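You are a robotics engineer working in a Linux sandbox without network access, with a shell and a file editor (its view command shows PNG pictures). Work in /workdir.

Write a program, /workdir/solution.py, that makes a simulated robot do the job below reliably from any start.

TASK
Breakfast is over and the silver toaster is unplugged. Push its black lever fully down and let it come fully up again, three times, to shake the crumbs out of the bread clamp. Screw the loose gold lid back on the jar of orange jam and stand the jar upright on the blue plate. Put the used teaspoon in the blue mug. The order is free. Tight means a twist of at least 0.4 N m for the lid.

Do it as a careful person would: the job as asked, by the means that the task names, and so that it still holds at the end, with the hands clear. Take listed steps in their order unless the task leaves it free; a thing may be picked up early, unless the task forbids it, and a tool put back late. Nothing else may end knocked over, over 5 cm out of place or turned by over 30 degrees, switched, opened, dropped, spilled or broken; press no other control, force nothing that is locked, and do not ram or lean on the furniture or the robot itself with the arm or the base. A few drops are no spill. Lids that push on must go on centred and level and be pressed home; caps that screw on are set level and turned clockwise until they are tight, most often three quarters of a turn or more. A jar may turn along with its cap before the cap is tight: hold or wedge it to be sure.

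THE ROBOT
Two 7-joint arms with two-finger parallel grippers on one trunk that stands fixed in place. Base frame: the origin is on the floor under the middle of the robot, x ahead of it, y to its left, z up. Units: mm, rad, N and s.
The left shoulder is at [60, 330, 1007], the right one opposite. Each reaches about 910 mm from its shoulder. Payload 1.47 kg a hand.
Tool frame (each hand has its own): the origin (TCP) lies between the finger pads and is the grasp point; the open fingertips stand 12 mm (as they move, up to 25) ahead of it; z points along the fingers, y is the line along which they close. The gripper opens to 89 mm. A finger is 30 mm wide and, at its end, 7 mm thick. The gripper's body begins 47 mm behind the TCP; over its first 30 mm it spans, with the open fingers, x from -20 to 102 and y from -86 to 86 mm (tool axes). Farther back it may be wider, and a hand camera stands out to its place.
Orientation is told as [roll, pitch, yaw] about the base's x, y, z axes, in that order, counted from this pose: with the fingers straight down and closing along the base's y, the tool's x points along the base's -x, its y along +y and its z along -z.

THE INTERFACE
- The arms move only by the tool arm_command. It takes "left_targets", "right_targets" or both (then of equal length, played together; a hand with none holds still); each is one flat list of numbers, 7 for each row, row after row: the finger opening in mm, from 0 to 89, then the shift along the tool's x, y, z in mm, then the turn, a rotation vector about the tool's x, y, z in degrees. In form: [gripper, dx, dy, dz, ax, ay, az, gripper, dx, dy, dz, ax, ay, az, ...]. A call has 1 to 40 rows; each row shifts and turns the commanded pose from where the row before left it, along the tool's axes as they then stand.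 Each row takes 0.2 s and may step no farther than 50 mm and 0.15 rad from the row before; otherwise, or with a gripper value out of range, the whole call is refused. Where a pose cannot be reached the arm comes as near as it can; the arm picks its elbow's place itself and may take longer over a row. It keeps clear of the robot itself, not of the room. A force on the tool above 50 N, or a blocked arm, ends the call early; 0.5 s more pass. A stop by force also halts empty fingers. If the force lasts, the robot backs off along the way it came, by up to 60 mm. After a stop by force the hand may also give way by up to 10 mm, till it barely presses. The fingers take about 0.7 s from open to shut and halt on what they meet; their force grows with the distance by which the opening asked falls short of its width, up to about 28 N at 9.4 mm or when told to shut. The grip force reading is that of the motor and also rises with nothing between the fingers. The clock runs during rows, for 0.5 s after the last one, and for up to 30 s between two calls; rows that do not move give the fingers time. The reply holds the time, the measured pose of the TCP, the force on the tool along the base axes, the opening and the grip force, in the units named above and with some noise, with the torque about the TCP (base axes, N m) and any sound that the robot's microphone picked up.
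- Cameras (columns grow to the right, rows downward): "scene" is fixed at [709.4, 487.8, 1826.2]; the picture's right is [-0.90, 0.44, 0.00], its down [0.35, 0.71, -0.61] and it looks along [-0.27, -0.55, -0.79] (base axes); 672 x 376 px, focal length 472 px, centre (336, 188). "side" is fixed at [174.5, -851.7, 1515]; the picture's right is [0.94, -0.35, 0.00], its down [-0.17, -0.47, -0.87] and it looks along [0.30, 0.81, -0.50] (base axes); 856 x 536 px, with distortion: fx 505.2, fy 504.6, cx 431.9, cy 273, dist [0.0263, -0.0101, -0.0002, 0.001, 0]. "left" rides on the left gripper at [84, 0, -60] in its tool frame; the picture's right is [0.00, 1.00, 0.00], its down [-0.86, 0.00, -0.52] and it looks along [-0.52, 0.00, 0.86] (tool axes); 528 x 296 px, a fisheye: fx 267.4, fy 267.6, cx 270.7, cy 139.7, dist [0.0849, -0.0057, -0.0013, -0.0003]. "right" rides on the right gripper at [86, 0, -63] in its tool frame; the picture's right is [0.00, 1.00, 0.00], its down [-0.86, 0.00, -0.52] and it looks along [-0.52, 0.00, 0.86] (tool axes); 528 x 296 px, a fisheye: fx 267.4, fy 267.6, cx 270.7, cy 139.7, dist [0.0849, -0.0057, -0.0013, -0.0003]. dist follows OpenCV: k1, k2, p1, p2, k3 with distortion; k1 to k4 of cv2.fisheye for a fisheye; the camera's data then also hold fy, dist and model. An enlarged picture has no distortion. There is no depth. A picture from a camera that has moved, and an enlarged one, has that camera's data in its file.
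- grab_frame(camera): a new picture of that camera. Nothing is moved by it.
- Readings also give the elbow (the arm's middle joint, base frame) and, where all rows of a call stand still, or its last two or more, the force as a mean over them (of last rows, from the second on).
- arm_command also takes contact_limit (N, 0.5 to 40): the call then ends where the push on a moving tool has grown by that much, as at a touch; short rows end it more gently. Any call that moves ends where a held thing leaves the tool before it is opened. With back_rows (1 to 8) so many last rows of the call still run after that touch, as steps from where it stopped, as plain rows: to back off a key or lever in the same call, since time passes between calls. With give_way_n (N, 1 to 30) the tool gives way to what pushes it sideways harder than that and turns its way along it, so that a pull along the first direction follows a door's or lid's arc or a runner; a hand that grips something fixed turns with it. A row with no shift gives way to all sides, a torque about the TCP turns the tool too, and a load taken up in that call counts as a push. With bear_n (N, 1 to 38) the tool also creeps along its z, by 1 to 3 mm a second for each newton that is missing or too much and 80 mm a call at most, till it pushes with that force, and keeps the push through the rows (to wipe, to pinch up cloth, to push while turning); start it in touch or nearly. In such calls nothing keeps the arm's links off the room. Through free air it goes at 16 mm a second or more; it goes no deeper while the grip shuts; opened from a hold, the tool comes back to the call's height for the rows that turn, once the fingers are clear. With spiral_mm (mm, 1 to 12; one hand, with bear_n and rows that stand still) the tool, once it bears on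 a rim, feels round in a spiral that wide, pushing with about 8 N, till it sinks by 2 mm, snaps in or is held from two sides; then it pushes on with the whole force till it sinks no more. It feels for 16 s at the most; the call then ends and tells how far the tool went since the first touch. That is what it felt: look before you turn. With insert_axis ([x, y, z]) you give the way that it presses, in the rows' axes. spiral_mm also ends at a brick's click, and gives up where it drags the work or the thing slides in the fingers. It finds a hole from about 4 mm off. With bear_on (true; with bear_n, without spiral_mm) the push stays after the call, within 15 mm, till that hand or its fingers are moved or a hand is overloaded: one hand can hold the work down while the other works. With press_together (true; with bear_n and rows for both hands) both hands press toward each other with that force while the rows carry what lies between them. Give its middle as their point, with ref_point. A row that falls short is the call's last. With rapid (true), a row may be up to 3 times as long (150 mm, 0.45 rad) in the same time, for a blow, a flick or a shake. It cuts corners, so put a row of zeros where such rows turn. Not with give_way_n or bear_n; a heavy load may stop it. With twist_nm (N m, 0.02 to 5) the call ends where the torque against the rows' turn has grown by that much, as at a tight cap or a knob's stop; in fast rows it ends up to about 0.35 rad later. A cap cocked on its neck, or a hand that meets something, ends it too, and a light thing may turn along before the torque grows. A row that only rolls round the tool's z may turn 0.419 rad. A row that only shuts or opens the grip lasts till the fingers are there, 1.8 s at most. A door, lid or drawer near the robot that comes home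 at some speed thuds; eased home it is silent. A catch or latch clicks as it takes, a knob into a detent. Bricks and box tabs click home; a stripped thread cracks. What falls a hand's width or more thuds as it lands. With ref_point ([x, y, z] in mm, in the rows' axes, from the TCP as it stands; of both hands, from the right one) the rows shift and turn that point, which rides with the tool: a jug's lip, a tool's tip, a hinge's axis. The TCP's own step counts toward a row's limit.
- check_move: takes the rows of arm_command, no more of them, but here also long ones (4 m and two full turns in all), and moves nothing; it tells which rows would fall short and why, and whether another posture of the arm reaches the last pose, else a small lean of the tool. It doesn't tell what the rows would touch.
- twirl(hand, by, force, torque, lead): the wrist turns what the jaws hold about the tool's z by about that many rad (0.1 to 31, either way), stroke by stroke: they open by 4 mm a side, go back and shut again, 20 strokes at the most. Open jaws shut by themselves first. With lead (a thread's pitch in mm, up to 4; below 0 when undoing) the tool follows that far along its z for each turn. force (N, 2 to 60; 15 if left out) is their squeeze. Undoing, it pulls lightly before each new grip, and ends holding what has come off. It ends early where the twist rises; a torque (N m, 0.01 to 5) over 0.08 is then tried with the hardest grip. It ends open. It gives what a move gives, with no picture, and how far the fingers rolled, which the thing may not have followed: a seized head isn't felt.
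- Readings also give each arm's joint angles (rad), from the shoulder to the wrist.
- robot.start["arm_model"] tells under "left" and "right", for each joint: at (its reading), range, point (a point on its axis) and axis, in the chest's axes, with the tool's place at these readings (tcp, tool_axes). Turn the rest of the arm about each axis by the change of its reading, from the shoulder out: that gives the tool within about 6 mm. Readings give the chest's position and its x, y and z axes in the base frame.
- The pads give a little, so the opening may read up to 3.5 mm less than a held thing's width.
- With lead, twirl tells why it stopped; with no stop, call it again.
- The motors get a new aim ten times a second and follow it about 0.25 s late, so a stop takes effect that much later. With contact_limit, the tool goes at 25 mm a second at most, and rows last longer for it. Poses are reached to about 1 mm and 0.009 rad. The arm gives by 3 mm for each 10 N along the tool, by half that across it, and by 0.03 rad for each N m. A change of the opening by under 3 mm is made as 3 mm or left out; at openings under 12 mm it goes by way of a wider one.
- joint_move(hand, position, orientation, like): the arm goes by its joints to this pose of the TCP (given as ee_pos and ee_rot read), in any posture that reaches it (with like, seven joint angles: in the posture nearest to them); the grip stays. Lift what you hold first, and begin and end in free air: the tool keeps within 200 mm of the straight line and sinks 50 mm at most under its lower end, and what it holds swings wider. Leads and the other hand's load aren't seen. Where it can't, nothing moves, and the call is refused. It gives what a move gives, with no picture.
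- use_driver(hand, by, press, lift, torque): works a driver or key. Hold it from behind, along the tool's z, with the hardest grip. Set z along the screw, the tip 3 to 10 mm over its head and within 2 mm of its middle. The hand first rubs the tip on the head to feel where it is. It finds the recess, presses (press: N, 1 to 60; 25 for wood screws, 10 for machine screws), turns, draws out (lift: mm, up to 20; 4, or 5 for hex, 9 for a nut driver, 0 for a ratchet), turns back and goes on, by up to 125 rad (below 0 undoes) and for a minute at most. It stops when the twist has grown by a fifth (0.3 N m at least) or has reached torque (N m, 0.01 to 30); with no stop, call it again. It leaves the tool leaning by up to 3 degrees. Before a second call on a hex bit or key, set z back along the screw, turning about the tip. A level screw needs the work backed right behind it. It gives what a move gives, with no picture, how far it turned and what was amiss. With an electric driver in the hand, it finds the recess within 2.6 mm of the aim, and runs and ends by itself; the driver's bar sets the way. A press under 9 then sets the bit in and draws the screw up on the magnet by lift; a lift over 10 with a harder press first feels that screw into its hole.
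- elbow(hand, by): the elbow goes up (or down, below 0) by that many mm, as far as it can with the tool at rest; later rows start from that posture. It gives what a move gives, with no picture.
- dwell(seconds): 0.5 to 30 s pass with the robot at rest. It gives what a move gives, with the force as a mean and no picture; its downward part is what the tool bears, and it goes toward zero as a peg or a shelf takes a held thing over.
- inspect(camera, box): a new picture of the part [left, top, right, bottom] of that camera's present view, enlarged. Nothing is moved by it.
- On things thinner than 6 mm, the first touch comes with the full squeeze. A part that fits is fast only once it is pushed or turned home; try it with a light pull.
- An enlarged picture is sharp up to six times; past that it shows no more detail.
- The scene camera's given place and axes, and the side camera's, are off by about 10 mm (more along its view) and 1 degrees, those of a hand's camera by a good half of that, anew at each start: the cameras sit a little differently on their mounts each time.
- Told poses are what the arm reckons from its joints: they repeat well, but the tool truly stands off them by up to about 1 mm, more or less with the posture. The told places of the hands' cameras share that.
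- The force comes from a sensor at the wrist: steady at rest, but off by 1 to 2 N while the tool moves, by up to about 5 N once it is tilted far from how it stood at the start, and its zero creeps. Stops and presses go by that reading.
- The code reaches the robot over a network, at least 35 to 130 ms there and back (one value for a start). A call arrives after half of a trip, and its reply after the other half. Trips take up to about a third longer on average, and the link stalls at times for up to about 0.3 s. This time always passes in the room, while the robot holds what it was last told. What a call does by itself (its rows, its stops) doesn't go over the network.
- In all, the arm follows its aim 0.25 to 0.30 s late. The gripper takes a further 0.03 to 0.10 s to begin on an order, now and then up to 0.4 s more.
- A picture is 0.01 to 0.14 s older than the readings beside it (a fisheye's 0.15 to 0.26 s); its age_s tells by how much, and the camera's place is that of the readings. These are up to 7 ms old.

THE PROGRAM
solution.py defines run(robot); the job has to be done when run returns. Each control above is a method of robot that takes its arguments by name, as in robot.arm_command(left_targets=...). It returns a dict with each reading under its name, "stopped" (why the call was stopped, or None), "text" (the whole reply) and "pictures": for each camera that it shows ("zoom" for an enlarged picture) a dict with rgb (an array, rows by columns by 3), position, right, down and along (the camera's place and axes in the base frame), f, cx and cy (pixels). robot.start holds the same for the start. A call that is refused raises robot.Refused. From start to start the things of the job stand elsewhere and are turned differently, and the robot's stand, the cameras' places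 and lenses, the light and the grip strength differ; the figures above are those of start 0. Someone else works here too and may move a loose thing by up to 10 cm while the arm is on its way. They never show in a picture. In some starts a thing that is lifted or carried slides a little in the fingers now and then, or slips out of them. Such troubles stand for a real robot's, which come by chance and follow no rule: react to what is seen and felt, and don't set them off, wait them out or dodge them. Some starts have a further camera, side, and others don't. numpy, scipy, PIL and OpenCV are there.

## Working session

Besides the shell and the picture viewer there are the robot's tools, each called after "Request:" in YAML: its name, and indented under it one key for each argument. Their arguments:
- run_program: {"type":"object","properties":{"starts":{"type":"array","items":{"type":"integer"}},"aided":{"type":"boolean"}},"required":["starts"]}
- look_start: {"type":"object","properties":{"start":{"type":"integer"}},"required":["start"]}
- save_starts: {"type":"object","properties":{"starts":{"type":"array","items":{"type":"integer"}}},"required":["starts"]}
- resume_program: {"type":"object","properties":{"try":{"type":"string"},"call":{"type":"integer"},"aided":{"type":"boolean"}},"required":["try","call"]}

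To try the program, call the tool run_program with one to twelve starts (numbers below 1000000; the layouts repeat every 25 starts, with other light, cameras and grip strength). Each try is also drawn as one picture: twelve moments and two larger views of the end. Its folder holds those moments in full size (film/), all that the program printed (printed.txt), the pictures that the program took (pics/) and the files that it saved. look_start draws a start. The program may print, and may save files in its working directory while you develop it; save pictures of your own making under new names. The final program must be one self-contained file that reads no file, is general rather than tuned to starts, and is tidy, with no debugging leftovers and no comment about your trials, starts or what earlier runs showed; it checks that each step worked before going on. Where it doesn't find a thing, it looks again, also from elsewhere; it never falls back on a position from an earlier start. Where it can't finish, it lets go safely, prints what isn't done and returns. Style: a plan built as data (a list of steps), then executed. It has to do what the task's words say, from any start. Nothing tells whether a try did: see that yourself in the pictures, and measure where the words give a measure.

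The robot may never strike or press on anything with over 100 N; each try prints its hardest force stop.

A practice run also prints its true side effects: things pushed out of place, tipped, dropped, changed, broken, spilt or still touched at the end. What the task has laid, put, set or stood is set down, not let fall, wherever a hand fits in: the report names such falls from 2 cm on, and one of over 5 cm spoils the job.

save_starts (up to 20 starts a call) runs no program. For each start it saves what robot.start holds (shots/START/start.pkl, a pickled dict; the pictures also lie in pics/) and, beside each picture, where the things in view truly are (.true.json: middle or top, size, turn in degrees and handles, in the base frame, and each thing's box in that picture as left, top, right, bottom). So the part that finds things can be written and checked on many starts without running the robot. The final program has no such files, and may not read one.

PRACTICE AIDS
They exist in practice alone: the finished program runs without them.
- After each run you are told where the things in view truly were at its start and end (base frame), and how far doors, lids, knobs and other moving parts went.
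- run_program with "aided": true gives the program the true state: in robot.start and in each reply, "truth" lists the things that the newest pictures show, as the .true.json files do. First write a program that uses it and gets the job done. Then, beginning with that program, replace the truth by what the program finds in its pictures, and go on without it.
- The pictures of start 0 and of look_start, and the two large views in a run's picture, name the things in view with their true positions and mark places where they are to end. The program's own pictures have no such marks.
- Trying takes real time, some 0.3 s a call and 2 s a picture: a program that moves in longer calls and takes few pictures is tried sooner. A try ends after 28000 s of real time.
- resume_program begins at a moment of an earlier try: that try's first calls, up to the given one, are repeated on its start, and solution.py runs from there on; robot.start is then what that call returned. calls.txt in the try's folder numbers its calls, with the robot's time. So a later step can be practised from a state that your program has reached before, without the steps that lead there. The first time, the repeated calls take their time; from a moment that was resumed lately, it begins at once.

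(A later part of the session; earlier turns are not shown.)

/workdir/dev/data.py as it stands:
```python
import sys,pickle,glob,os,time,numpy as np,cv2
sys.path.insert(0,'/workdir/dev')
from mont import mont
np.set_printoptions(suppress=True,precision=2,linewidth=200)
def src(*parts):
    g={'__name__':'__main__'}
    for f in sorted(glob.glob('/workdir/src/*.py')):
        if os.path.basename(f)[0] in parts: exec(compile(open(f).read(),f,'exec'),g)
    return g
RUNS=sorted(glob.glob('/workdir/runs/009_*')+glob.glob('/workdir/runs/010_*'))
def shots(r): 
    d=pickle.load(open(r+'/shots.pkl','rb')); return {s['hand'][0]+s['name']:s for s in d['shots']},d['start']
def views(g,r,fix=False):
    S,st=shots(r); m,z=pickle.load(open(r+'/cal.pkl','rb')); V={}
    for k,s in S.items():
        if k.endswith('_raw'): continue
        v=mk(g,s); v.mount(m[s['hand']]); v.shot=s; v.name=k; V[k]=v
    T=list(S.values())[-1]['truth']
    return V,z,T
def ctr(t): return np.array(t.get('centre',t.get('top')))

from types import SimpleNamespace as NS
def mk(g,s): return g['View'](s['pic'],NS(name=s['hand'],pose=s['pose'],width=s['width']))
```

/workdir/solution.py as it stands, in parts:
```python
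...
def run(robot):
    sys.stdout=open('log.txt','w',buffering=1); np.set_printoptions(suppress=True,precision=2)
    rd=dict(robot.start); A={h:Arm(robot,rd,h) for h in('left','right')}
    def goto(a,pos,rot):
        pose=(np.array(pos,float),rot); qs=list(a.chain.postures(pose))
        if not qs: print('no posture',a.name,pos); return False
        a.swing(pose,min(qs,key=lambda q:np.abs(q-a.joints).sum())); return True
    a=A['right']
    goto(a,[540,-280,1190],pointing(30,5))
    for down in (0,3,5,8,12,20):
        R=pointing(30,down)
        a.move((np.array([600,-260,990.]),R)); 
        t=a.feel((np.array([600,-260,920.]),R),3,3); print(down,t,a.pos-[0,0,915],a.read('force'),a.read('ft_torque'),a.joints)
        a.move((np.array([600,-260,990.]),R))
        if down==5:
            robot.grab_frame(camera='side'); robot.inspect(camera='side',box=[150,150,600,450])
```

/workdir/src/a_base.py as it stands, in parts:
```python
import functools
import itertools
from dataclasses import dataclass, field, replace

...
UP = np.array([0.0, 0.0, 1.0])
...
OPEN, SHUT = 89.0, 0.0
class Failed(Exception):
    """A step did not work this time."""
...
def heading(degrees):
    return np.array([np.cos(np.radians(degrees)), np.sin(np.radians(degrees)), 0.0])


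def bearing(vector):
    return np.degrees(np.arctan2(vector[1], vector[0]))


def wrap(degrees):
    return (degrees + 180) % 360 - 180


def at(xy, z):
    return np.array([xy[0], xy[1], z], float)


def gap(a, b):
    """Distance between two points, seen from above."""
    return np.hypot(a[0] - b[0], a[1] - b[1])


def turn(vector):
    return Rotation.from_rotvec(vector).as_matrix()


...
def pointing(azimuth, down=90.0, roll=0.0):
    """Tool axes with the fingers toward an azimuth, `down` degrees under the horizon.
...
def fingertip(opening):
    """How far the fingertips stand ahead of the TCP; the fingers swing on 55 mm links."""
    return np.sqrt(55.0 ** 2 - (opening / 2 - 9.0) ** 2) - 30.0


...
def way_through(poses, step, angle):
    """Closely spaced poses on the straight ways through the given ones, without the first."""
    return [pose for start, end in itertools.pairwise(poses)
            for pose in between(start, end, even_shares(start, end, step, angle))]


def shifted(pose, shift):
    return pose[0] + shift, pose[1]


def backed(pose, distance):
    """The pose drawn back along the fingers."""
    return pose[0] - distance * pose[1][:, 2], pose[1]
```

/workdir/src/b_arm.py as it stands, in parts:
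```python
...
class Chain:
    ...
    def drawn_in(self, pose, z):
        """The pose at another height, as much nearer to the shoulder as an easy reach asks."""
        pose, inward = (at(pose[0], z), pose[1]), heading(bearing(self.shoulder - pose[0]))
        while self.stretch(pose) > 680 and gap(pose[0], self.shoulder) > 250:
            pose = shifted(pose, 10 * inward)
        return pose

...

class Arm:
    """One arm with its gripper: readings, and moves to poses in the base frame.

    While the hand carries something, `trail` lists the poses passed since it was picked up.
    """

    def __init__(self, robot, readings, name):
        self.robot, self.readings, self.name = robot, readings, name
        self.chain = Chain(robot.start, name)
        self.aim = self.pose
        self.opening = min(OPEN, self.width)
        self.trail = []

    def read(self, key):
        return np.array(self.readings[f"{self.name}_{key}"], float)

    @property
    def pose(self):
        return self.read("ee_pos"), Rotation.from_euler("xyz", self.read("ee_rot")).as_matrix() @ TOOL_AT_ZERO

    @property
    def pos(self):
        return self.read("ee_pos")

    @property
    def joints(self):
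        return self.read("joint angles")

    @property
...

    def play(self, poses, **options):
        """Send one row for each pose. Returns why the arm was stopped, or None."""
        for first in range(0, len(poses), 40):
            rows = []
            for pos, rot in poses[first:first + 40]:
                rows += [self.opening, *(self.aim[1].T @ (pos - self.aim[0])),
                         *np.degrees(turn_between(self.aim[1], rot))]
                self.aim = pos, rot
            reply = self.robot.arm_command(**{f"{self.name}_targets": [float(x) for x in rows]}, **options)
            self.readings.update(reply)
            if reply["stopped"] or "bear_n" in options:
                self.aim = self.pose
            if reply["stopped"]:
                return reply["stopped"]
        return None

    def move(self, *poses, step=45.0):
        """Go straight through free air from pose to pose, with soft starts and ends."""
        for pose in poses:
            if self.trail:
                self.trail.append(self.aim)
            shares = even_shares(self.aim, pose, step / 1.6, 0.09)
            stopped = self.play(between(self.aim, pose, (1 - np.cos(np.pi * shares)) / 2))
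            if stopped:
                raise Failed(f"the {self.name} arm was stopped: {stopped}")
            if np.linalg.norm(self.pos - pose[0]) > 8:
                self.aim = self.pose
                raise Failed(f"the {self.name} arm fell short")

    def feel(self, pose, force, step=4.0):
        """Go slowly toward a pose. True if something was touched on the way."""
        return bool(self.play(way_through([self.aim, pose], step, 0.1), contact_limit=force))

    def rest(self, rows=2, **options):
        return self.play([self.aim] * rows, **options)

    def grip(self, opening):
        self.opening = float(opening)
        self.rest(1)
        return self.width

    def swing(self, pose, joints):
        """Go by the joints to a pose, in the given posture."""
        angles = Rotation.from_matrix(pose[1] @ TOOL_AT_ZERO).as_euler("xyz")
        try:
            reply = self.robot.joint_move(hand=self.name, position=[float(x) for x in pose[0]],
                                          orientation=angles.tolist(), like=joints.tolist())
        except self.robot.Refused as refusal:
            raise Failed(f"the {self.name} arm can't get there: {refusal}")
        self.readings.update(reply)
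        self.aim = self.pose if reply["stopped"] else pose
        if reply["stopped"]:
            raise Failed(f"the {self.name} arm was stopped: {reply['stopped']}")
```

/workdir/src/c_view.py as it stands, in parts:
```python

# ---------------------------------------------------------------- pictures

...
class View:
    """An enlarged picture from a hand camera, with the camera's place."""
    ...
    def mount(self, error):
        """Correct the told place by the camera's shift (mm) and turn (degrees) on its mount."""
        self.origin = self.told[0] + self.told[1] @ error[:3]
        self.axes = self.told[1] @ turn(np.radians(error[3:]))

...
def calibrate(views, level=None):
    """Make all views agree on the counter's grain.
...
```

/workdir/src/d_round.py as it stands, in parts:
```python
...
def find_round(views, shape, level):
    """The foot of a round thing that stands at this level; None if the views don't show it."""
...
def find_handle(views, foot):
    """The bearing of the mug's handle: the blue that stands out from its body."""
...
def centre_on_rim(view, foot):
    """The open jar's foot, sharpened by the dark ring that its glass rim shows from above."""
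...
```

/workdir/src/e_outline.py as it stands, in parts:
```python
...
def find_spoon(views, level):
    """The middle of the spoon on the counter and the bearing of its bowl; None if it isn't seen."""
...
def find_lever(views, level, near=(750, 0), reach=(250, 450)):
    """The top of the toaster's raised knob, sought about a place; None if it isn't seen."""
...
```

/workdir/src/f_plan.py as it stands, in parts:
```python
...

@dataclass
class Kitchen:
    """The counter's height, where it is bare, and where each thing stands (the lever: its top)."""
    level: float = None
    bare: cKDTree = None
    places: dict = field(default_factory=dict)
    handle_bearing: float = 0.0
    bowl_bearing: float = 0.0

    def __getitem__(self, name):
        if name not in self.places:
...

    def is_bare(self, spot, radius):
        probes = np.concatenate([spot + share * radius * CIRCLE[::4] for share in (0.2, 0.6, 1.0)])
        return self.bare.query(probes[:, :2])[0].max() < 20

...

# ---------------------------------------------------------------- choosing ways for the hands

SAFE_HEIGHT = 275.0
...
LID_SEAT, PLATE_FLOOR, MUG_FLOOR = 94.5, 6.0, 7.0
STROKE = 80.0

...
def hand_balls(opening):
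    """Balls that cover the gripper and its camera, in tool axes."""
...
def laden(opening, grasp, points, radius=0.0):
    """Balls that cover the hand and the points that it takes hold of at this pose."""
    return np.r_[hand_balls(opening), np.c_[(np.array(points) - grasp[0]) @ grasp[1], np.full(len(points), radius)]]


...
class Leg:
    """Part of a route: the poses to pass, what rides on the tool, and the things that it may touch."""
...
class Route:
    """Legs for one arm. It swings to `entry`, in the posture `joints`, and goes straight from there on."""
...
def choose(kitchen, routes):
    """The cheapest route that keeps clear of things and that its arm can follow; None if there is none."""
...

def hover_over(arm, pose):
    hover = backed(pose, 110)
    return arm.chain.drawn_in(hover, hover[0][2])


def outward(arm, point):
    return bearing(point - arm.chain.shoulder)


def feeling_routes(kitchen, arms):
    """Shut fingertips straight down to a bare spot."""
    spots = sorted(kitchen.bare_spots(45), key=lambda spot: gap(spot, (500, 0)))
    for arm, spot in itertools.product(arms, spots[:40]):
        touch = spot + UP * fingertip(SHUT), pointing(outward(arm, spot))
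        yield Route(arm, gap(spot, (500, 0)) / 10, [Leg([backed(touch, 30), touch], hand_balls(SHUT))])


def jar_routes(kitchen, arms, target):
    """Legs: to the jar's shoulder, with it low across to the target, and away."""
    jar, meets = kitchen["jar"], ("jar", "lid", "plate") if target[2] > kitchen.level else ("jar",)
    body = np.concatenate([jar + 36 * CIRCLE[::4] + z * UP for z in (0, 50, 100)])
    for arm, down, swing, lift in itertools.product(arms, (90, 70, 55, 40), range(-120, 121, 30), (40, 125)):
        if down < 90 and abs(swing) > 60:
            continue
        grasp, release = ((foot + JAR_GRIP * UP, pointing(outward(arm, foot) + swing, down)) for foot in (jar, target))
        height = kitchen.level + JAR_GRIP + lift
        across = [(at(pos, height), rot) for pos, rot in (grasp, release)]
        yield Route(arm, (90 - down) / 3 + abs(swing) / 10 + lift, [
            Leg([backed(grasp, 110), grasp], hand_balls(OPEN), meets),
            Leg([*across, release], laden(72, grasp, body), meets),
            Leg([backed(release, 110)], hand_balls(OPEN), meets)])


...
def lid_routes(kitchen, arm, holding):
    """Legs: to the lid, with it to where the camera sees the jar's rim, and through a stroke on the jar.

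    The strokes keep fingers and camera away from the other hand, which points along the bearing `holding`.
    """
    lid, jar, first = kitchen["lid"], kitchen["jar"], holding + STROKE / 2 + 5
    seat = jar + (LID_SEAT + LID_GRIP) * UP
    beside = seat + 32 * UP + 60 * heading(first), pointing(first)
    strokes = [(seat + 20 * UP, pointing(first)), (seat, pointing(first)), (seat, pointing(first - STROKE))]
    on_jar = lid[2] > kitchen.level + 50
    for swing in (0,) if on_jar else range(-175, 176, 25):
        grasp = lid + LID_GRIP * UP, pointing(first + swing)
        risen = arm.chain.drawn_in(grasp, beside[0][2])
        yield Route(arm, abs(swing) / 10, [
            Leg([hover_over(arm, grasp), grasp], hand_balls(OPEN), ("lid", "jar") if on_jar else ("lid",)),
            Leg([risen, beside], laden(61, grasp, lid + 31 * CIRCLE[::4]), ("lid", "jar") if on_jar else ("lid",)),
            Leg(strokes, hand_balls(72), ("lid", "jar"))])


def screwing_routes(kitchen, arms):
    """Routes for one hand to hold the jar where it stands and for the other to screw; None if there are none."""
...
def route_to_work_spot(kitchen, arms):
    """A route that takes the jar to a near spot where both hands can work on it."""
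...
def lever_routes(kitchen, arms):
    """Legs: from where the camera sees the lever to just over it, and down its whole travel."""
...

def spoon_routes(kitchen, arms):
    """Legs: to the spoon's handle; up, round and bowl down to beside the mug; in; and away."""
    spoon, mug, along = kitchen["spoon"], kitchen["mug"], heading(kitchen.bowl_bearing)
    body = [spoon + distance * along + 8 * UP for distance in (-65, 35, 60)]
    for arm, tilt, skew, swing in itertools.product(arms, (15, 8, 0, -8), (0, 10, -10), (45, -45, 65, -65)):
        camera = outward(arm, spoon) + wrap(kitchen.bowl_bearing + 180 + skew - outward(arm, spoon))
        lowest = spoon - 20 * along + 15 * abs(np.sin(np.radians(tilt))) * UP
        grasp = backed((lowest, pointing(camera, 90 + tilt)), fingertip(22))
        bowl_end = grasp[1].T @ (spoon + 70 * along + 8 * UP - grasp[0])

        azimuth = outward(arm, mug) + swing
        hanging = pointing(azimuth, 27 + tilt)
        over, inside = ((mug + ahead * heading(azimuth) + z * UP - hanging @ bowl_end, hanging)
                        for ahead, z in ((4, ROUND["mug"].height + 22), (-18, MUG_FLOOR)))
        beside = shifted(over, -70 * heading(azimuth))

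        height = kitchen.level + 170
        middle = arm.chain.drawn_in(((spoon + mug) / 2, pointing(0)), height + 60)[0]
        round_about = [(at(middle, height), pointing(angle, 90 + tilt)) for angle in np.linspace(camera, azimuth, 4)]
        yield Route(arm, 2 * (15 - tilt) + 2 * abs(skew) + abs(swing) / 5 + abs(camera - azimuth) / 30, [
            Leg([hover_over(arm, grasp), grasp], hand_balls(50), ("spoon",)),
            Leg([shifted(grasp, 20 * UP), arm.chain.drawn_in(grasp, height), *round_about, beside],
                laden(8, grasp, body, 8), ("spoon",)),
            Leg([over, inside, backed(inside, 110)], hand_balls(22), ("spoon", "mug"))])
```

```bash
cd /workdir && python - <<'E'
s=open('src/b_arm.py').read()
s=s.replace('''    While the hand carries something, `trail` lists the poses passed since it was picked up.
''','''    `trail` lists the poses that lead back to free air. While the hand carries something,
    `load` is that thing's name, its width and the place in the trail where it was picked up.
''')
s=s.replace("        self.trail = []\n","        self.trail, self.load = [], None\n")
s=s.replace("""            if self.trail:
                self.trail.append(self.aim)
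""","""            self.trail.append(self.aim)
""")
s=s.replace('''        return bool(self.play(way_through([self.aim, pose], step, 0.1), contact_limit=force))
''','''        self.trail.append(self.aim)
        stopped = self.play(way_through([self.aim, pose], step, 0.1), contact_limit=force)
        if self.load and not self.has_load:
            raise Failed(f"the {self.load.name} slipped out of the fingers")
        return bool(stopped)
''')
s=s.replace('''    def play(self''','''    @property
    def has_load(self):
        return self.load is not None and self.width > max(1.0, self.load.width - 5)

    def play(self''')
s=s.replace('''class Arm:''','''@dataclass
class Load:
    name: str
    width: float
    picked: int


class Arm:''')
s=s.replace('''        self.aim = self.pose if reply["stopped"] else pose
''','''        self.aim, self.trail = self.pose if reply["stopped"] else pose, []
''')
open('src/b_arm.py','w').write(s)

s=open('src/f_plan.py').read()
s=s.replace('''def outward(arm, point):''','''def way_to(arm, grasp):
    """The stages on the way to a grasp; the thing is looked at from each."""
    return [hover_over(arm, grasp), backed(grasp, 55), grasp]


def outward(arm, point):''')
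s=s.replace('''def hover_over(arm, pose):
    hover = backed(pose, 110)
    return arm.chain.drawn_in(hover, hover[0][2])


''','').replace('''    return [hover_over(arm, grasp), backed(grasp, 55), grasp]''','''    hover = backed(grasp, 110)
    return [arm.chain.drawn_in(hover, hover[0][2]), backed(grasp, 55), grasp]''')
s=s.replace("Leg([backed(grasp, 110), grasp], hand_balls(OPEN), meets),","Leg(way_to(arm, grasp), hand_balls(OPEN), meets),")
s=s.replace("Leg([backed(release, 110)], hand_balls(OPEN), meets)])","Leg([backed(release, 55)], hand_balls(OPEN), meets)])")
s=s.replace("Leg([hover_over(arm, grasp), grasp], hand_balls(OPEN)","Leg(way_to(arm, grasp), hand_balls(OPEN)")
s=s.replace("Leg([hover_over(arm, grasp), grasp], hand_balls(50)","Leg(way_to(arm, grasp), hand_balls(50)")
a=s.index("def spoon_routes")
s=s[:a]+'''def spoon_routes(kitchen, arms):
    """Legs: to the spoon's handle; up, round and bowl down to beside the mug; in and away."""
    spoon, mug, along = kitchen["spoon"], kitchen["mug"], heading(kitchen.bowl_bearing)
    body = [spoon + distance * along + 8 * UP for distance in (-65, 35, 60)]
    behind_fingers = hand_balls(22)[hand_balls(22)[:, 2] < -40]
    for arm, tilt, skew, roll, swing in itertools.product(arms, (15, 8, 0), (0, 10, -10), (0, 180), (45, -45, 65, -65)):
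        handle = outward(arm, spoon) + wrap(kitchen.bowl_bearing + 180 + skew - outward(arm, spoon))
        lowest = spoon - 20 * along + (2 + 15 * np.sin(np.radians(tilt))) * UP
        grasp = backed((lowest, pointing(handle, 90 + tilt, roll)), fingertip(22))
        bowl_end = grasp[1].T @ (spoon + 70 * along + 8 * UP - grasp[0])

        azimuth = outward(arm, mug) + swing
        hanging = pointing(azimuth, 27 + tilt, roll)
        over, inside = ((mug + ahead * heading(azimuth) + z * UP - hanging @ bowl_end, hanging)
                        for ahead, z in ((4, ROUND["mug"].height + 22), (-18, MUG_FLOOR)))
        beside = shifted(over, -70 * heading(azimuth))

        height = kitchen.level + 170
        middle = arm.chain.drawn_in(((spoon + mug) / 2, pointing(0)), height + 60)[0]
        round_about = [(at(middle, height), pointing(angle, 90 + tilt, roll)) for angle in np.linspace(handle, azimuth, 4)]
        yield Route(arm, 2 * (15 - tilt) + 2 * abs(skew) + roll / 3 + abs(swing) / 5 + abs(handle - azimuth) / 30, [
            Leg(way_to(arm, grasp), hand_balls(50), ("spoon",)),
            Leg([shifted(grasp, 20 * UP), arm.chain.drawn_in(grasp, height), *round_about, beside],
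                laden(8, grasp, body, 8), ("spoon",)),
            Leg([over, inside, backed(inside, 70)], behind_fingers, ("spoon",))])
'''
open('src/f_plan.py','w').write(s)
E
cat > src/g_job.py <<'E'


# ---------------------------------------------------------------- the job

WIDTHS = {"jar": (66, 76), "lid": (56, 64), "spoon": (1, 12)}
TIGHT_TWIST = 0.55
LEVER_STROKES = 3

# For the left hand; mirrored for the right one: x, y, height, azimuth, degrees down.
PARKING = (300, 430, 1280, 110, 90)
LOOKOUTS = ((400, 60, 1280, 180, 90), (400, 330, 1280, 205, 90), (520, 260, 1210, 90, 90),
            (600, 300, 1260, 0, 55), (560, 20, 1260, -25, 55))
LOOKOUT_SHIFTS = ((0, 0, 0, 0, 0), (-30, 50, 0, 15, 0), (20, -40, -30, -15, 0), (-40, 100, -20, 0, -10))


class Job:
    """What the robot knows and has done so far, and the steps that it can take."""

    def __init__(self, robot):
        readings = dict(robot.start)
        self.robot = robot
        self.arms = [Arm(robot, readings, name) for name in ("left", "right")]
        self.kitchen = Kitchen()
        self.mounts = {arm.name: np.zeros(6) for arm in self.arms}
        self.felt_level = None
        self.setbacks = 0
        self.lid_tightened = self.spoon_let_go = False
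        self.lever_strokes = 0

    # ------------------------------------------------------------ looking

    def look(self, arm):
        height, width = self.robot.start["pictures"][arm.name]["rgb"].shape[:2]
        box = [int(0.21 * width), int(0.07 * height), int(0.815 * width), int(0.91 * height)]
        arm.rest(1)
        view = View(self.robot.inspect(camera=arm.name, box=box)["pictures"]["zoom"], arm)
        view.mount(self.mounts[arm.name])
        return view

    def survey(self):
        """Look over the counter with both hands, from other places after each setback, and find everything."""
        views, shift = [], np.array(LOOKOUT_SHIFTS[self.setbacks % len(LOOKOUT_SHIFTS)])
        self.kitchen.places.clear()
        self.go_to(self.arms[0], PARKING)
        for arm in self.arms[::-1]:
            for lookout in LOOKOUTS:
                with contextlib.suppress(Failed):
                    self.go_to(arm, lookout + shift)
                    views.append(self.look(arm))
            self.go_to(arm, PARKING)
        self.mounts, level, bare = calibrate(views, self.felt_level)
        self.kitchen = find_things(views, level, bare)

    def find_again(self, arm, name, tolerance=15.0):
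        """Look at a thing from where the hand is, and note its place; it must be near where it was."""
        old = self.kitchen[name]
        new = find_near([self.look(arm)], self.kitchen, name)
        if new is None or gap(new, old) > tolerance:
            raise Failed(f"the {name} is no longer where it was")
        self.kitchen.places[name] = new
        return new

    # ------------------------------------------------------------ moving

    def go_to(self, arm, place):
        x, y, z, azimuth, down = place
        pose = np.array([x, arm.chain.side * y, z], float), pointing(arm.chain.side * azimuth, down)
        if np.linalg.norm(arm.pos - pose[0]) < 5:
            return
        postures = list(arm.chain.postures(pose))
        if not postures:
            raise Failed(f"the {arm.name} arm has no posture for that place")
        arm.swing(pose, min(postures, key=lambda joints: np.abs(joints - arm.joints).sum()))

    def plan(self, routes, purpose):
        route = choose(self.kitchen, routes)
        if route is None:
            raise Failed(f"there is no clear way to {purpose}")
        return route

    def set_out(self, route, opening):
        arm = route.arm
        arm.grip(opening)
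        try:
            arm.swing(route.entry, route.joints)
        except Failed:
            self.go_to(arm, LOOKOUTS[2])
            arm.swing(route.entry, route.joints)
        arm.move(route.legs[0].poses[0])

    def reach(self, route, name, opening=OPEN):
        """Come up to a thing in stages, and look at each whether it is still there."""
        arm, planned = route.arm, self.kitchen[name]
        self.set_out(route, opening)
        for pose in route.legs[0].poses[1:]:
            if arm.feel(shifted(pose, self.find_again(arm, name) - planned), 4):
                raise Failed(f"the hand touched something on its way to the {name}")
        self.find_again(arm, name, 6)

    def grasp(self, arm, name):
        low, high = WIDTHS[name]
        if not low < arm.grip(SHUT) < high:
            raise Failed(f"the fingers missed the {name}")

    def pick_up(self, arm, name):
        self.grasp(arm, name)
        arm.load = Load(name, arm.width, len(arm.trail))

    def release(self, arm, opening=OPEN):
        """Open the fingers. The way back to free air now leads along them, and up."""
        arm.load = None
        arm.grip(opening)
        clear = backed(arm.aim, 55)
        arm.trail = [arm.chain.drawn_in(clear, max(clear[0][2], self.kitchen.level + SAFE_HEIGHT)), clear]

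    def put_back(self, arm):
        """Take the load back along its way, and set it down where it was picked up."""
        picked, *way = arm.trail[arm.load.picked:] or [arm.aim]
        arm.move(*way[::-1], step=25)
        arm.feel(shifted(picked, -3 * UP), 3, 2)

    def withdraw(self):
        """Leave everything standing safely, and park both hands."""
        for arm in sorted(self.arms, key=lambda arm: arm.load is not None):
            if arm.load:
                opening = min(OPEN, arm.load.width + 25)
                with contextlib.suppress(Failed):
                    if arm.has_load:
                        self.put_back(arm)
                self.release(arm, opening)
            elif arm.opening == SHUT and arm.width > 1:
                arm.grip(min(OPEN, arm.width + 25))
            for pose in arm.trail[::-1]:
                with contextlib.suppress(Failed):
                    arm.move(pose)
            with contextlib.suppress(Failed):
                self.go_to(arm, PARKING)
            arm.grip(OPEN)

    # ------------------------------------------------------------ steps

    def feel_counter(self):
        route = self.plan(feeling_routes(self.kitchen, self.arms), "a bare spot")
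        arm, touch = route.arm, route.legs[0].poses[-1]
        self.set_out(route, SHUT)
        if not arm.feel(shifted(touch, -10 * UP), 3, 2) or abs(arm.pos[2] - touch[0][2]) > 8:
            raise Failed("the counter was not felt where it was seen")
        self.felt_level = arm.pos[2] - fingertip(SHUT) - 0.5

    def move_jar(self, route, onto=None):
        """Carry the jar low along a route, and set it down by feel."""
        arm, (risen, over, down) = route.arm, route.legs[1].poses
        planned = self.kitchen["jar"]
        self.reach(route, "jar")
        self.pick_up(arm, "jar")
        arm.move(at_pose(arm.aim, risen), over, step=25)
        if not arm.feel(shifted(down, -6 * UP), 3, 2):
            raise Failed("the jar found nothing to stand on")
        self.release(arm)

    def make_room(self):
        route = route_to_work_spot(self.kitchen, self.arms)
        if route is None:
            raise Failed("there is no spot where both hands can work on the jar")
        self.move_jar(route)

    def serve_jar(self):
        target = self.kitchen["plate"] + PLATE_FLOOR * UP
        self.move_jar(self.plan(jar_routes(self.kitchen, self.arms, target), "the plate"))

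    def screw_on_lid(self):
        routes = screwing_routes(self.kitchen, self.arms)
        if routes is None:
            raise Failed("the hands can't both get at the jar")
        hold, screw = routes
        arm, planned = screw.arm, self.kitchen["jar"]
        self.reach(screw, "lid")
        self.pick_up(arm, "lid")
        arm.move(*screw.legs[1].poses, step=30)
        self.reach(hold, "jar")
        self.grasp(hold.arm, "jar")
        shift = centre_on_rim(self.look(arm), self.kitchen["jar"]) - planned
        over, seat = (shifted(pose, shift) for pose in screw.legs[2].poses[:2])
        self.seat_lid(arm, over, seat)
        arm.load = None
        try:
            self.tighten_lid(arm)
        finally:
            self.release(arm)
        self.lid_tightened = True

    def seat_lid(self, arm, over, seat):
        arm.move(at_pose(over, arm.aim), over, step=25)
        arm.feel(shifted(seat, -3 * UP), 4, 2)
        arm.rest(5, bear_n=10, spiral_mm=7)
        if not arm.has_load or abs(arm.pos[2] - seat[0][2]) > 3:
            raise Failed("the lid did not settle on the jar's neck")

    def tighten_lid(self, arm):
        """Turn the lid clockwise in strokes till it stops, then little by little till the twist is enough."""
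        start, turned = arm.aim, 0.0

        def turned_by(degrees):
            return start[0] - (turned + degrees) * LID_PITCH / 360 * UP, turn(-np.radians(degrees) * UP) @ start[1]

        def take_anew():
            arm.grip(72)
            arm.move(turned_by(0))
            arm.rest(2)
            unloaded = arm.read("ft_torque")[2]
            self.grasp(arm, "lid")
            return unloaded

        snug = False
        while not snug:
            if turned > 720:
                raise Failed("the lid turns without getting tight")
            snug = arm.play([turned_by(degrees) for degrees in np.arange(5, STROKE + 1, 5)], twist_nm=0.2)
            turned += wrap(bearing(start[1][:, 0]) - bearing(arm.pose[1][:, 0]))
            unloaded = take_anew()
        for degrees in np.arange(1.5, STROKE / 2, 1.5):
            arm.play([turned_by(degrees)] * 3)
            if arm.read("ft_torque")[2] - unloaded > TIGHT_TWIST:
                break
        else:
            raise Failed("the lid's twist stays too low")
        if turned < 150:
            raise Failed("the lid is cocked")

    def work_lever(self):
        route = self.plan(lever_routes(self.kitchen, self.arms), "the lever")
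        arm, planned = route.arm, self.kitchen["lever"]
        self.set_out(route, SHUT)
        shift = self.find_again(arm, "lever") - planned
        lookout = arm.aim
        near, over, _, bottom = (shifted(pose, shift) for pose in route.legs[0].poses[1:] + route.legs[1].poses)
        while self.lever_strokes < LEVER_STROKES:
            arm.move(near)
            way_back = len(arm.trail)
            if arm.feel(over, 4) or arm.feel(shifted(bottom, 9 * UP), 12):
                raise Failed("the hand met something before the lever was down")
            if not arm.feel(shifted(bottom, -9 * UP), 6, 1.5):
                raise Failed("the lever's end stop was not felt")
            arm.move(over, step=15)
            arm.move(near, lookout)
            del arm.trail[way_back - 1:]
            self.find_again(arm, "lever", 4)
            self.lever_strokes += 1

    def put_spoon_in_mug(self):
        route = self.plan(spoon_routes(self.kitchen, self.arms), "the spoon and the mug")
        arm, planned = route.arm, self.kitchen["mug"]
        self.reach(route, "spoon", 50)
        arm.move(shifted(arm.aim, 3 * UP))
        arm.grip(22)
        if not arm.feel(shifted(arm.aim, -10 * UP), 3, 1.5):
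            raise Failed("the counter was not felt beside the spoon")
        arm.move(shifted(arm.aim, 0.7 * UP))
        self.pick_up(arm, "spoon")
        arm.move(at_pose(arm.aim, route.legs[1].poses[0]), *route.legs[1].poses[1:], step=30)
        shift = self.find_again(arm, "mug") - planned
        over, inside = (shifted(pose, shift) for pose in route.legs[2].poses[:2])
        arm.move(over, step=25)
        if not arm.feel(shifted(inside, -8 * UP), 2, 3) or arm.pos[2] > inside[0][2] + 25:
            raise Failed("the spoon did not reach the mug's bottom")
        self.release(arm, 22)
        self.spoon_let_go = True

    # ------------------------------------------------------------ what holds now

    def knows_counter(self):
        return self.felt_level is not None

    def lid_is_tight(self):
        return self.lid_tightened and self.kitchen.stands_on("lid", "jar", 10)

    def jar_has_room(self):
        with contextlib.suppress(Failed):
            return self.lid_is_tight() or screwing_routes(self.kitchen, self.arms) is not None
        return False

    def jar_is_served(self):
        return self.kitchen.stands_on("jar", "plate", 25)

    def lever_is_worked(self):
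        return self.lever_strokes >= LEVER_STROKES

    def spoon_is_in_mug(self):
        return self.spoon_let_go and "mug" in self.kitchen.places and "spoon" not in self.kitchen.places
E
cat > src/h_main.py <<'E'


# ---------------------------------------------------------------- the plan

@dataclass(frozen=True)
class Step:
    """What is to be done, how, how to tell that it holds, and what must hold before."""
    what: str
    do: Callable
    holds: Callable
    needs: Callable = Job.knows_counter


PLAN = [
    Step("feel the counter's height", Job.feel_counter, Job.knows_counter, lambda job: True),
    Step("stand the jar where both hands reach it", Job.make_room, Job.jar_has_room),
    Step("screw the lid on the jar", Job.screw_on_lid, Job.lid_is_tight),
    Step("stand the jar on the blue plate", Job.serve_jar, Job.jar_is_served, Job.lid_is_tight),
    Step("push the toaster's lever down three times", Job.work_lever, Job.lever_is_worked),
    Step("put the teaspoon in the blue mug", Job.put_spoon_in_mug, Job.spoon_is_in_mug),
]
TRIES = 5


def run(robot):
    """Look, take the first step of the plan that doesn't hold yet, and look again, till none is left."""
    job, tries = Job(robot), collections.Counter()
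    while job.setbacks < TRIES * len(PLAN):
        try:
            job.survey()
            step = next((step for step in PLAN if tries[step] < TRIES and step.needs(job) and not step.holds(job)), None)
            if step is None:
                break
            tries[step] += 1
            step.do(job)
        except (Failed, robot.Refused) as setback:
            print(f"Setback: {setback}")
            job.setbacks += 1
        job.withdraw()
    undone = [step.what for step in PLAN if not step.holds(job)]
    print("Not done: " + "; ".join(undone) if undone else "The job is done.")
E
python - <<'E'
s=open('/workdir/src/a_base.py').read()
s=s.replace("import functools\nimport itertools\n","import collections\nimport contextlib\nimport functools\nimport itertools\nfrom collections.abc import Callable\n")
s=s.replace('''def backed(pose''','''def at_pose(pose, other):
    """The pose at the other one's height."""
    return at(pose[0], other[0][2]), pose[1]


def backed(pose''')
open('/workdir/src/a_base.py','w').write(s)
s=open('/workdir/src/f_plan.py').read()
s=s.replace('''    def is_bare(self''','''    def stands_on(self, upper, lower, tolerance):
        places = [self.places.get(name) for name in (upper, lower)]
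        return all(place is not None for place in places) and places[0][2] > places[1][2] and gap(*places) < tolerance

    def is_bare(self''')
s=s.replace('''# ---------------------------------------------------------------- choosing ways for the hands
''','''def find_things(views, level, bare):
    """The kitchen as these views show it."""
    kitchen = Kitchen(level, cKDTree(bare))
    found = {name: find_round(views, shape, level) for name, shape in ROUND.items()}
    found["lever"] = find_lever(views, level)
    found["spoon"], kitchen.bowl_bearing = find_spoon(views, level) or (None, 0.0)
    for name in ("jar", "lid"):
        if found[name] is not None and found["plate"] is not None and gap(found[name], found["plate"]) < 70:
            found[name] = find_round(views, ROUND[name], level + PLATE_FLOOR)
    if found["jar"] is not None:
        on_top = find_round(views, ROUND["lid"], found["jar"][2] + LID_SEAT)
        if on_top is not None and gap(on_top, found["jar"]) < 20:
            found["lid"] = on_top
    if found["mug"] is not None:
        kitchen.handle_bearing = find_handle(views, found["mug"])
    kitchen.places = {name: place for name, place in found.items() if place is not None}
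    return kitchen


def find_near(views, kitchen, name):
    """Where views from close by show a thing that was found before; None if they don't."""
    old = kitchen[name]
    if name == "lever":
        return find_lever(views, kitchen.level, old, (25, 25))
    if name == "spoon":
        place, bowl_bearing = find_spoon(views, kitchen.level) or (None, 0.0)
        return place if abs(wrap(bowl_bearing - kitchen.bowl_bearing)) < 10 else None
    if name == "jar" and kitchen.stands_on("lid", "jar", 10):
        lid = find_near(views, kitchen, "lid")
        return None if lid is None else at(lid, old[2])
    return find_round(views, ROUND[name], old[2])


# ---------------------------------------------------------------- choosing ways for the hands
''')
s=s.replace("STROKE = 80.0","STROKE, LID_PITCH = 80.0, 4.0")
open('/workdir/src/f_plan.py','w').write(s)
E
cat > dev/wrap.py <<'E'


# ======================= dev wrapper
import sys, pickle, time, traceback
_run = run
TRUTH = {}
NAMES = dict(lid='lid', jar='apricot jam jar', mug='mug blue_top', plate='side plate_top', spoon='teaspoon', lever='toaster lever')
def _true(name):
    t = TRUTH.get(NAMES[name])
    if t is None: return None
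    return np.array(t['handles'][0] if name == 'lever' else t.get('centre', t.get('top')), float)
def _err(name, p):
    t = _true(name)
    return None if p is None else (p.round(1).tolist() if t is None else f"{p.round(1).tolist()} err {(p - t)[:2].round(1).tolist()}")
class Proxy:
    def __init__(s, robot): s._r = robot; s.start = robot.start; s.Refused = robot.Refused; s.n = 0
    def __getattr__(s, name):
        f = getattr(s._r, name)
        def call(**kw):
            s.n += 1
            try: r = f(**kw)
            except s.Refused as e:
                print(f'#{s.n} {name} REFUSED {e}'); raise
            for t in r.get('truth', []): TRUTH[t['name'] + ('_top' if 'top' in t else '')] = t
            h = kw.get('hand') or kw.get('camera') or ('left' if 'left_targets' in kw else 'right')
            if h + '_ee_pos' in r:
                opts = {k: v for k, v in kw.items() if not k.endswith('_targets') and k not in ('hand', 'position', 'orientation', 'like')}
                extra = [x for x in r['text'].split('\n') if x and not x.startswith(('left_', 'right_', 'chest', 't:', 'truth'))]
                print(f"#{s.n} {r['t']:.0f}s {name[:3]} {h[0]} {len(kw.get(h + '_targets', [])) // 7} {opts or ''} p{r[h + '_ee_pos']} F{r[h + '_force']} T{r[h + '_ft_torque']} w{r[h + '_width']}", 'STOP ' + r['stopped'] if r['stopped'] else '', ('| ' + ' '.join(extra)[:300]) if extra else '')
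            else: print(f'#{s.n} {name} {h}')
            return r
        return call
SHOTS = []
def _patch():
    look = Job.look
    def look2(self, arm):
        v = look(self, arm); v.n = self.robot.n
        SHOTS.append(dict(n=v.n, hand=arm.name, pose=arm.pose, width=arm.width, mount=self.mounts[arm.name], truth=dict(TRUTH), kitchen=(self.kitchen.level, dict(self.kitchen.places), self.kitchen.bowl_bearing)))
        return v
    Job.look = look2
    g = globals(); ft, fn, cr = find_things, find_near, centre_on_rim
    def ft2(*a):
        k = ft(*a); print('== SURVEY level', round(k.level, 1), 'bowl', round(k.bowl_bearing), 'handle', k.handle_bearing)
        for n, p in k.places.items(): print('==    ', n, _err(n, p))
        return k
    def fn2(views, k, name):
        p = fn(views, k, name); print('== near', name, _err(name, p)); return p
    def cr2(v, foot):
        p = cr(v, foot); print('== rim', _err('jar', p)); return p
    g.update(find_things=ft2, find_near=fn2, centre_on_rim=cr2)
    for i, st in enumerate(PLAN):
        def do(job, st=st):
            print('== STEP', st.what); st.do(job); print('== STEP OK')
        PLAN[i] = replace(st, do=do)
class Tee:
    def __init__(s): s.f = open('log.txt', 'w', buffering=1); s.o = sys.stdout
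    def write(s, x):
        s.f.write(x)
        if x.startswith(('Setback', 'Not done', 'The job')): s.o.write(x[:160] + '\n')
    def flush(s): pass
def run(robot):
    sys.stdout = Tee(); _patch()
    try: _run(Proxy(robot))
    except Exception: traceback.print_exc(file=sys.stdout); raise
    finally: pickle.dump(SHOTS, open('shots.pkl', 'wb'))
E
cat > dev/mk.sh <<'E'
#!/bin/bash
cd /workdir; cat src/*.py dev/wrap.py > solution.py; python -c "import solution" && rm -rf __pycache__
E
chmod +x dev/mk.sh; dev/mk.sh; python dev/t_plan.py 0 | grep -c NONE
```

```text
0
```

Request:
run_program:
  starts: [0]
  aided: true

```text
start 0: the program ran to its end; ended at 1886 s after 1020 calls; force stops 0; side effects: none; picture: runs/012_start0/film.png
truly, at the start (base frame, mm): toaster lever middle [881.0, 70.0, 1041.0], slid to -0.0 (shut 0.0, open 76.0); apricot jam jar middle [552.0, -107.0, 966.0], turned 132.0 degrees; side plate top [470.0, 205.0, 921.0], turned -168.0 degrees; teaspoon middle [430.0, -412.0, 922.0], turned -80.0 degrees; mug blue top [713.0, -156.0, 922.0], turned 72.0 degrees; side plate middle [470.0, 205.0, 925.0], turned -168.0 degrees; lid middle [500.0, 20.0, 922.0], turned -90.0 degrees
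truly, at the end (base frame, mm): toaster lever middle [881.0, 70.0, 1041.0], slid to -0.0 (shut 0.0, open 76.0); apricot jam jar middle [551.0, -107.0, 966.0], turned 130.0 degrees; side plate top [470.0, 205.0, 921.0], turned -168.0 degrees; teaspoon middle [430.0, -412.0, 922.0], turned -80.0 degrees; mug blue top [713.0, -156.0, 922.0], turned 72.0 degrees; third tripod leg middle [405.0, 585.0, 958.0], turned to 2.7 degrees (shut 0.0, open 52.0); second tripod leg middle [408.0, 572.0, 928.0], turned to 2.2 degrees (shut 0.0, open 52.0); first tripod leg middle [404.0, 615.0, 930.0], turned to 7.7 degrees (shut 0.0, open 52.0)
truly, parts that move: toaster lever slides from 0 (shut) to 76 (open) mm: -0 at the start, -0 to 76 on the way, -0 at the end; third tripod leg turns from 0 (shut) to 52 (open) degrees: 2.7 at the start, 2.7 to 2.7 on the way, 2.7 at the end; second tripod leg turns from 0 (shut) to 52 (open) degrees: 2.2 at the start, 2.2 to 2.2 on the way, 2.2 at the end; first tripod leg turns from 0 (shut) to 52 (open) degrees: 7.7 at the start, 7.7 to 7.7 on the way, 7.7 at the end; kettle lid turns from 0 (shut) to 82 (open) degrees: -0 at the start, -0 to -0 on the way, -0 at the end; kettle switch turns from 0 (shut) to 14 (open) degrees: 0 at the start, 0 to 0 on the way, 0 at the end; toaster browning dial turns from 0 (shut) to 250 (open) degrees: 100 at the start, 100 to 100 on the way, 100 at the end; toaster cancel button slides from 0 (shut) to 2 (open) mm: -0 at the start, -0 to -0 on the way, -0 at the end
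Setback: the lid did not settle on the jar's neck
Setback: the jar was not found
Setback: the jar was not found
Setback: the jar was not found
Setback: the jar was not found
Setback: the jar was not found
Setback: the jar was not found
Setback: the jar was not found
Setback: the jar was not found
Setback: the lever's end stop was not felt
Setback: the lever's end stop was not felt
Setback: the lever's end stop was not felt
Setback: the lever's end stop was not felt
Setback: the lever's end stop was not felt
Setback: the spoon is no longer where it was
Setback: the spoon is no longer where it was
Setback: the spoon is no longer where it was
Setback: the spoon is no longer where it was
Setback: the spoon is no longer where it was
Not done: stand the jar where both hands reach it; screw the lid on the jar; stand the jar on the blue plate; push the toaster's lever down three times; put the
```

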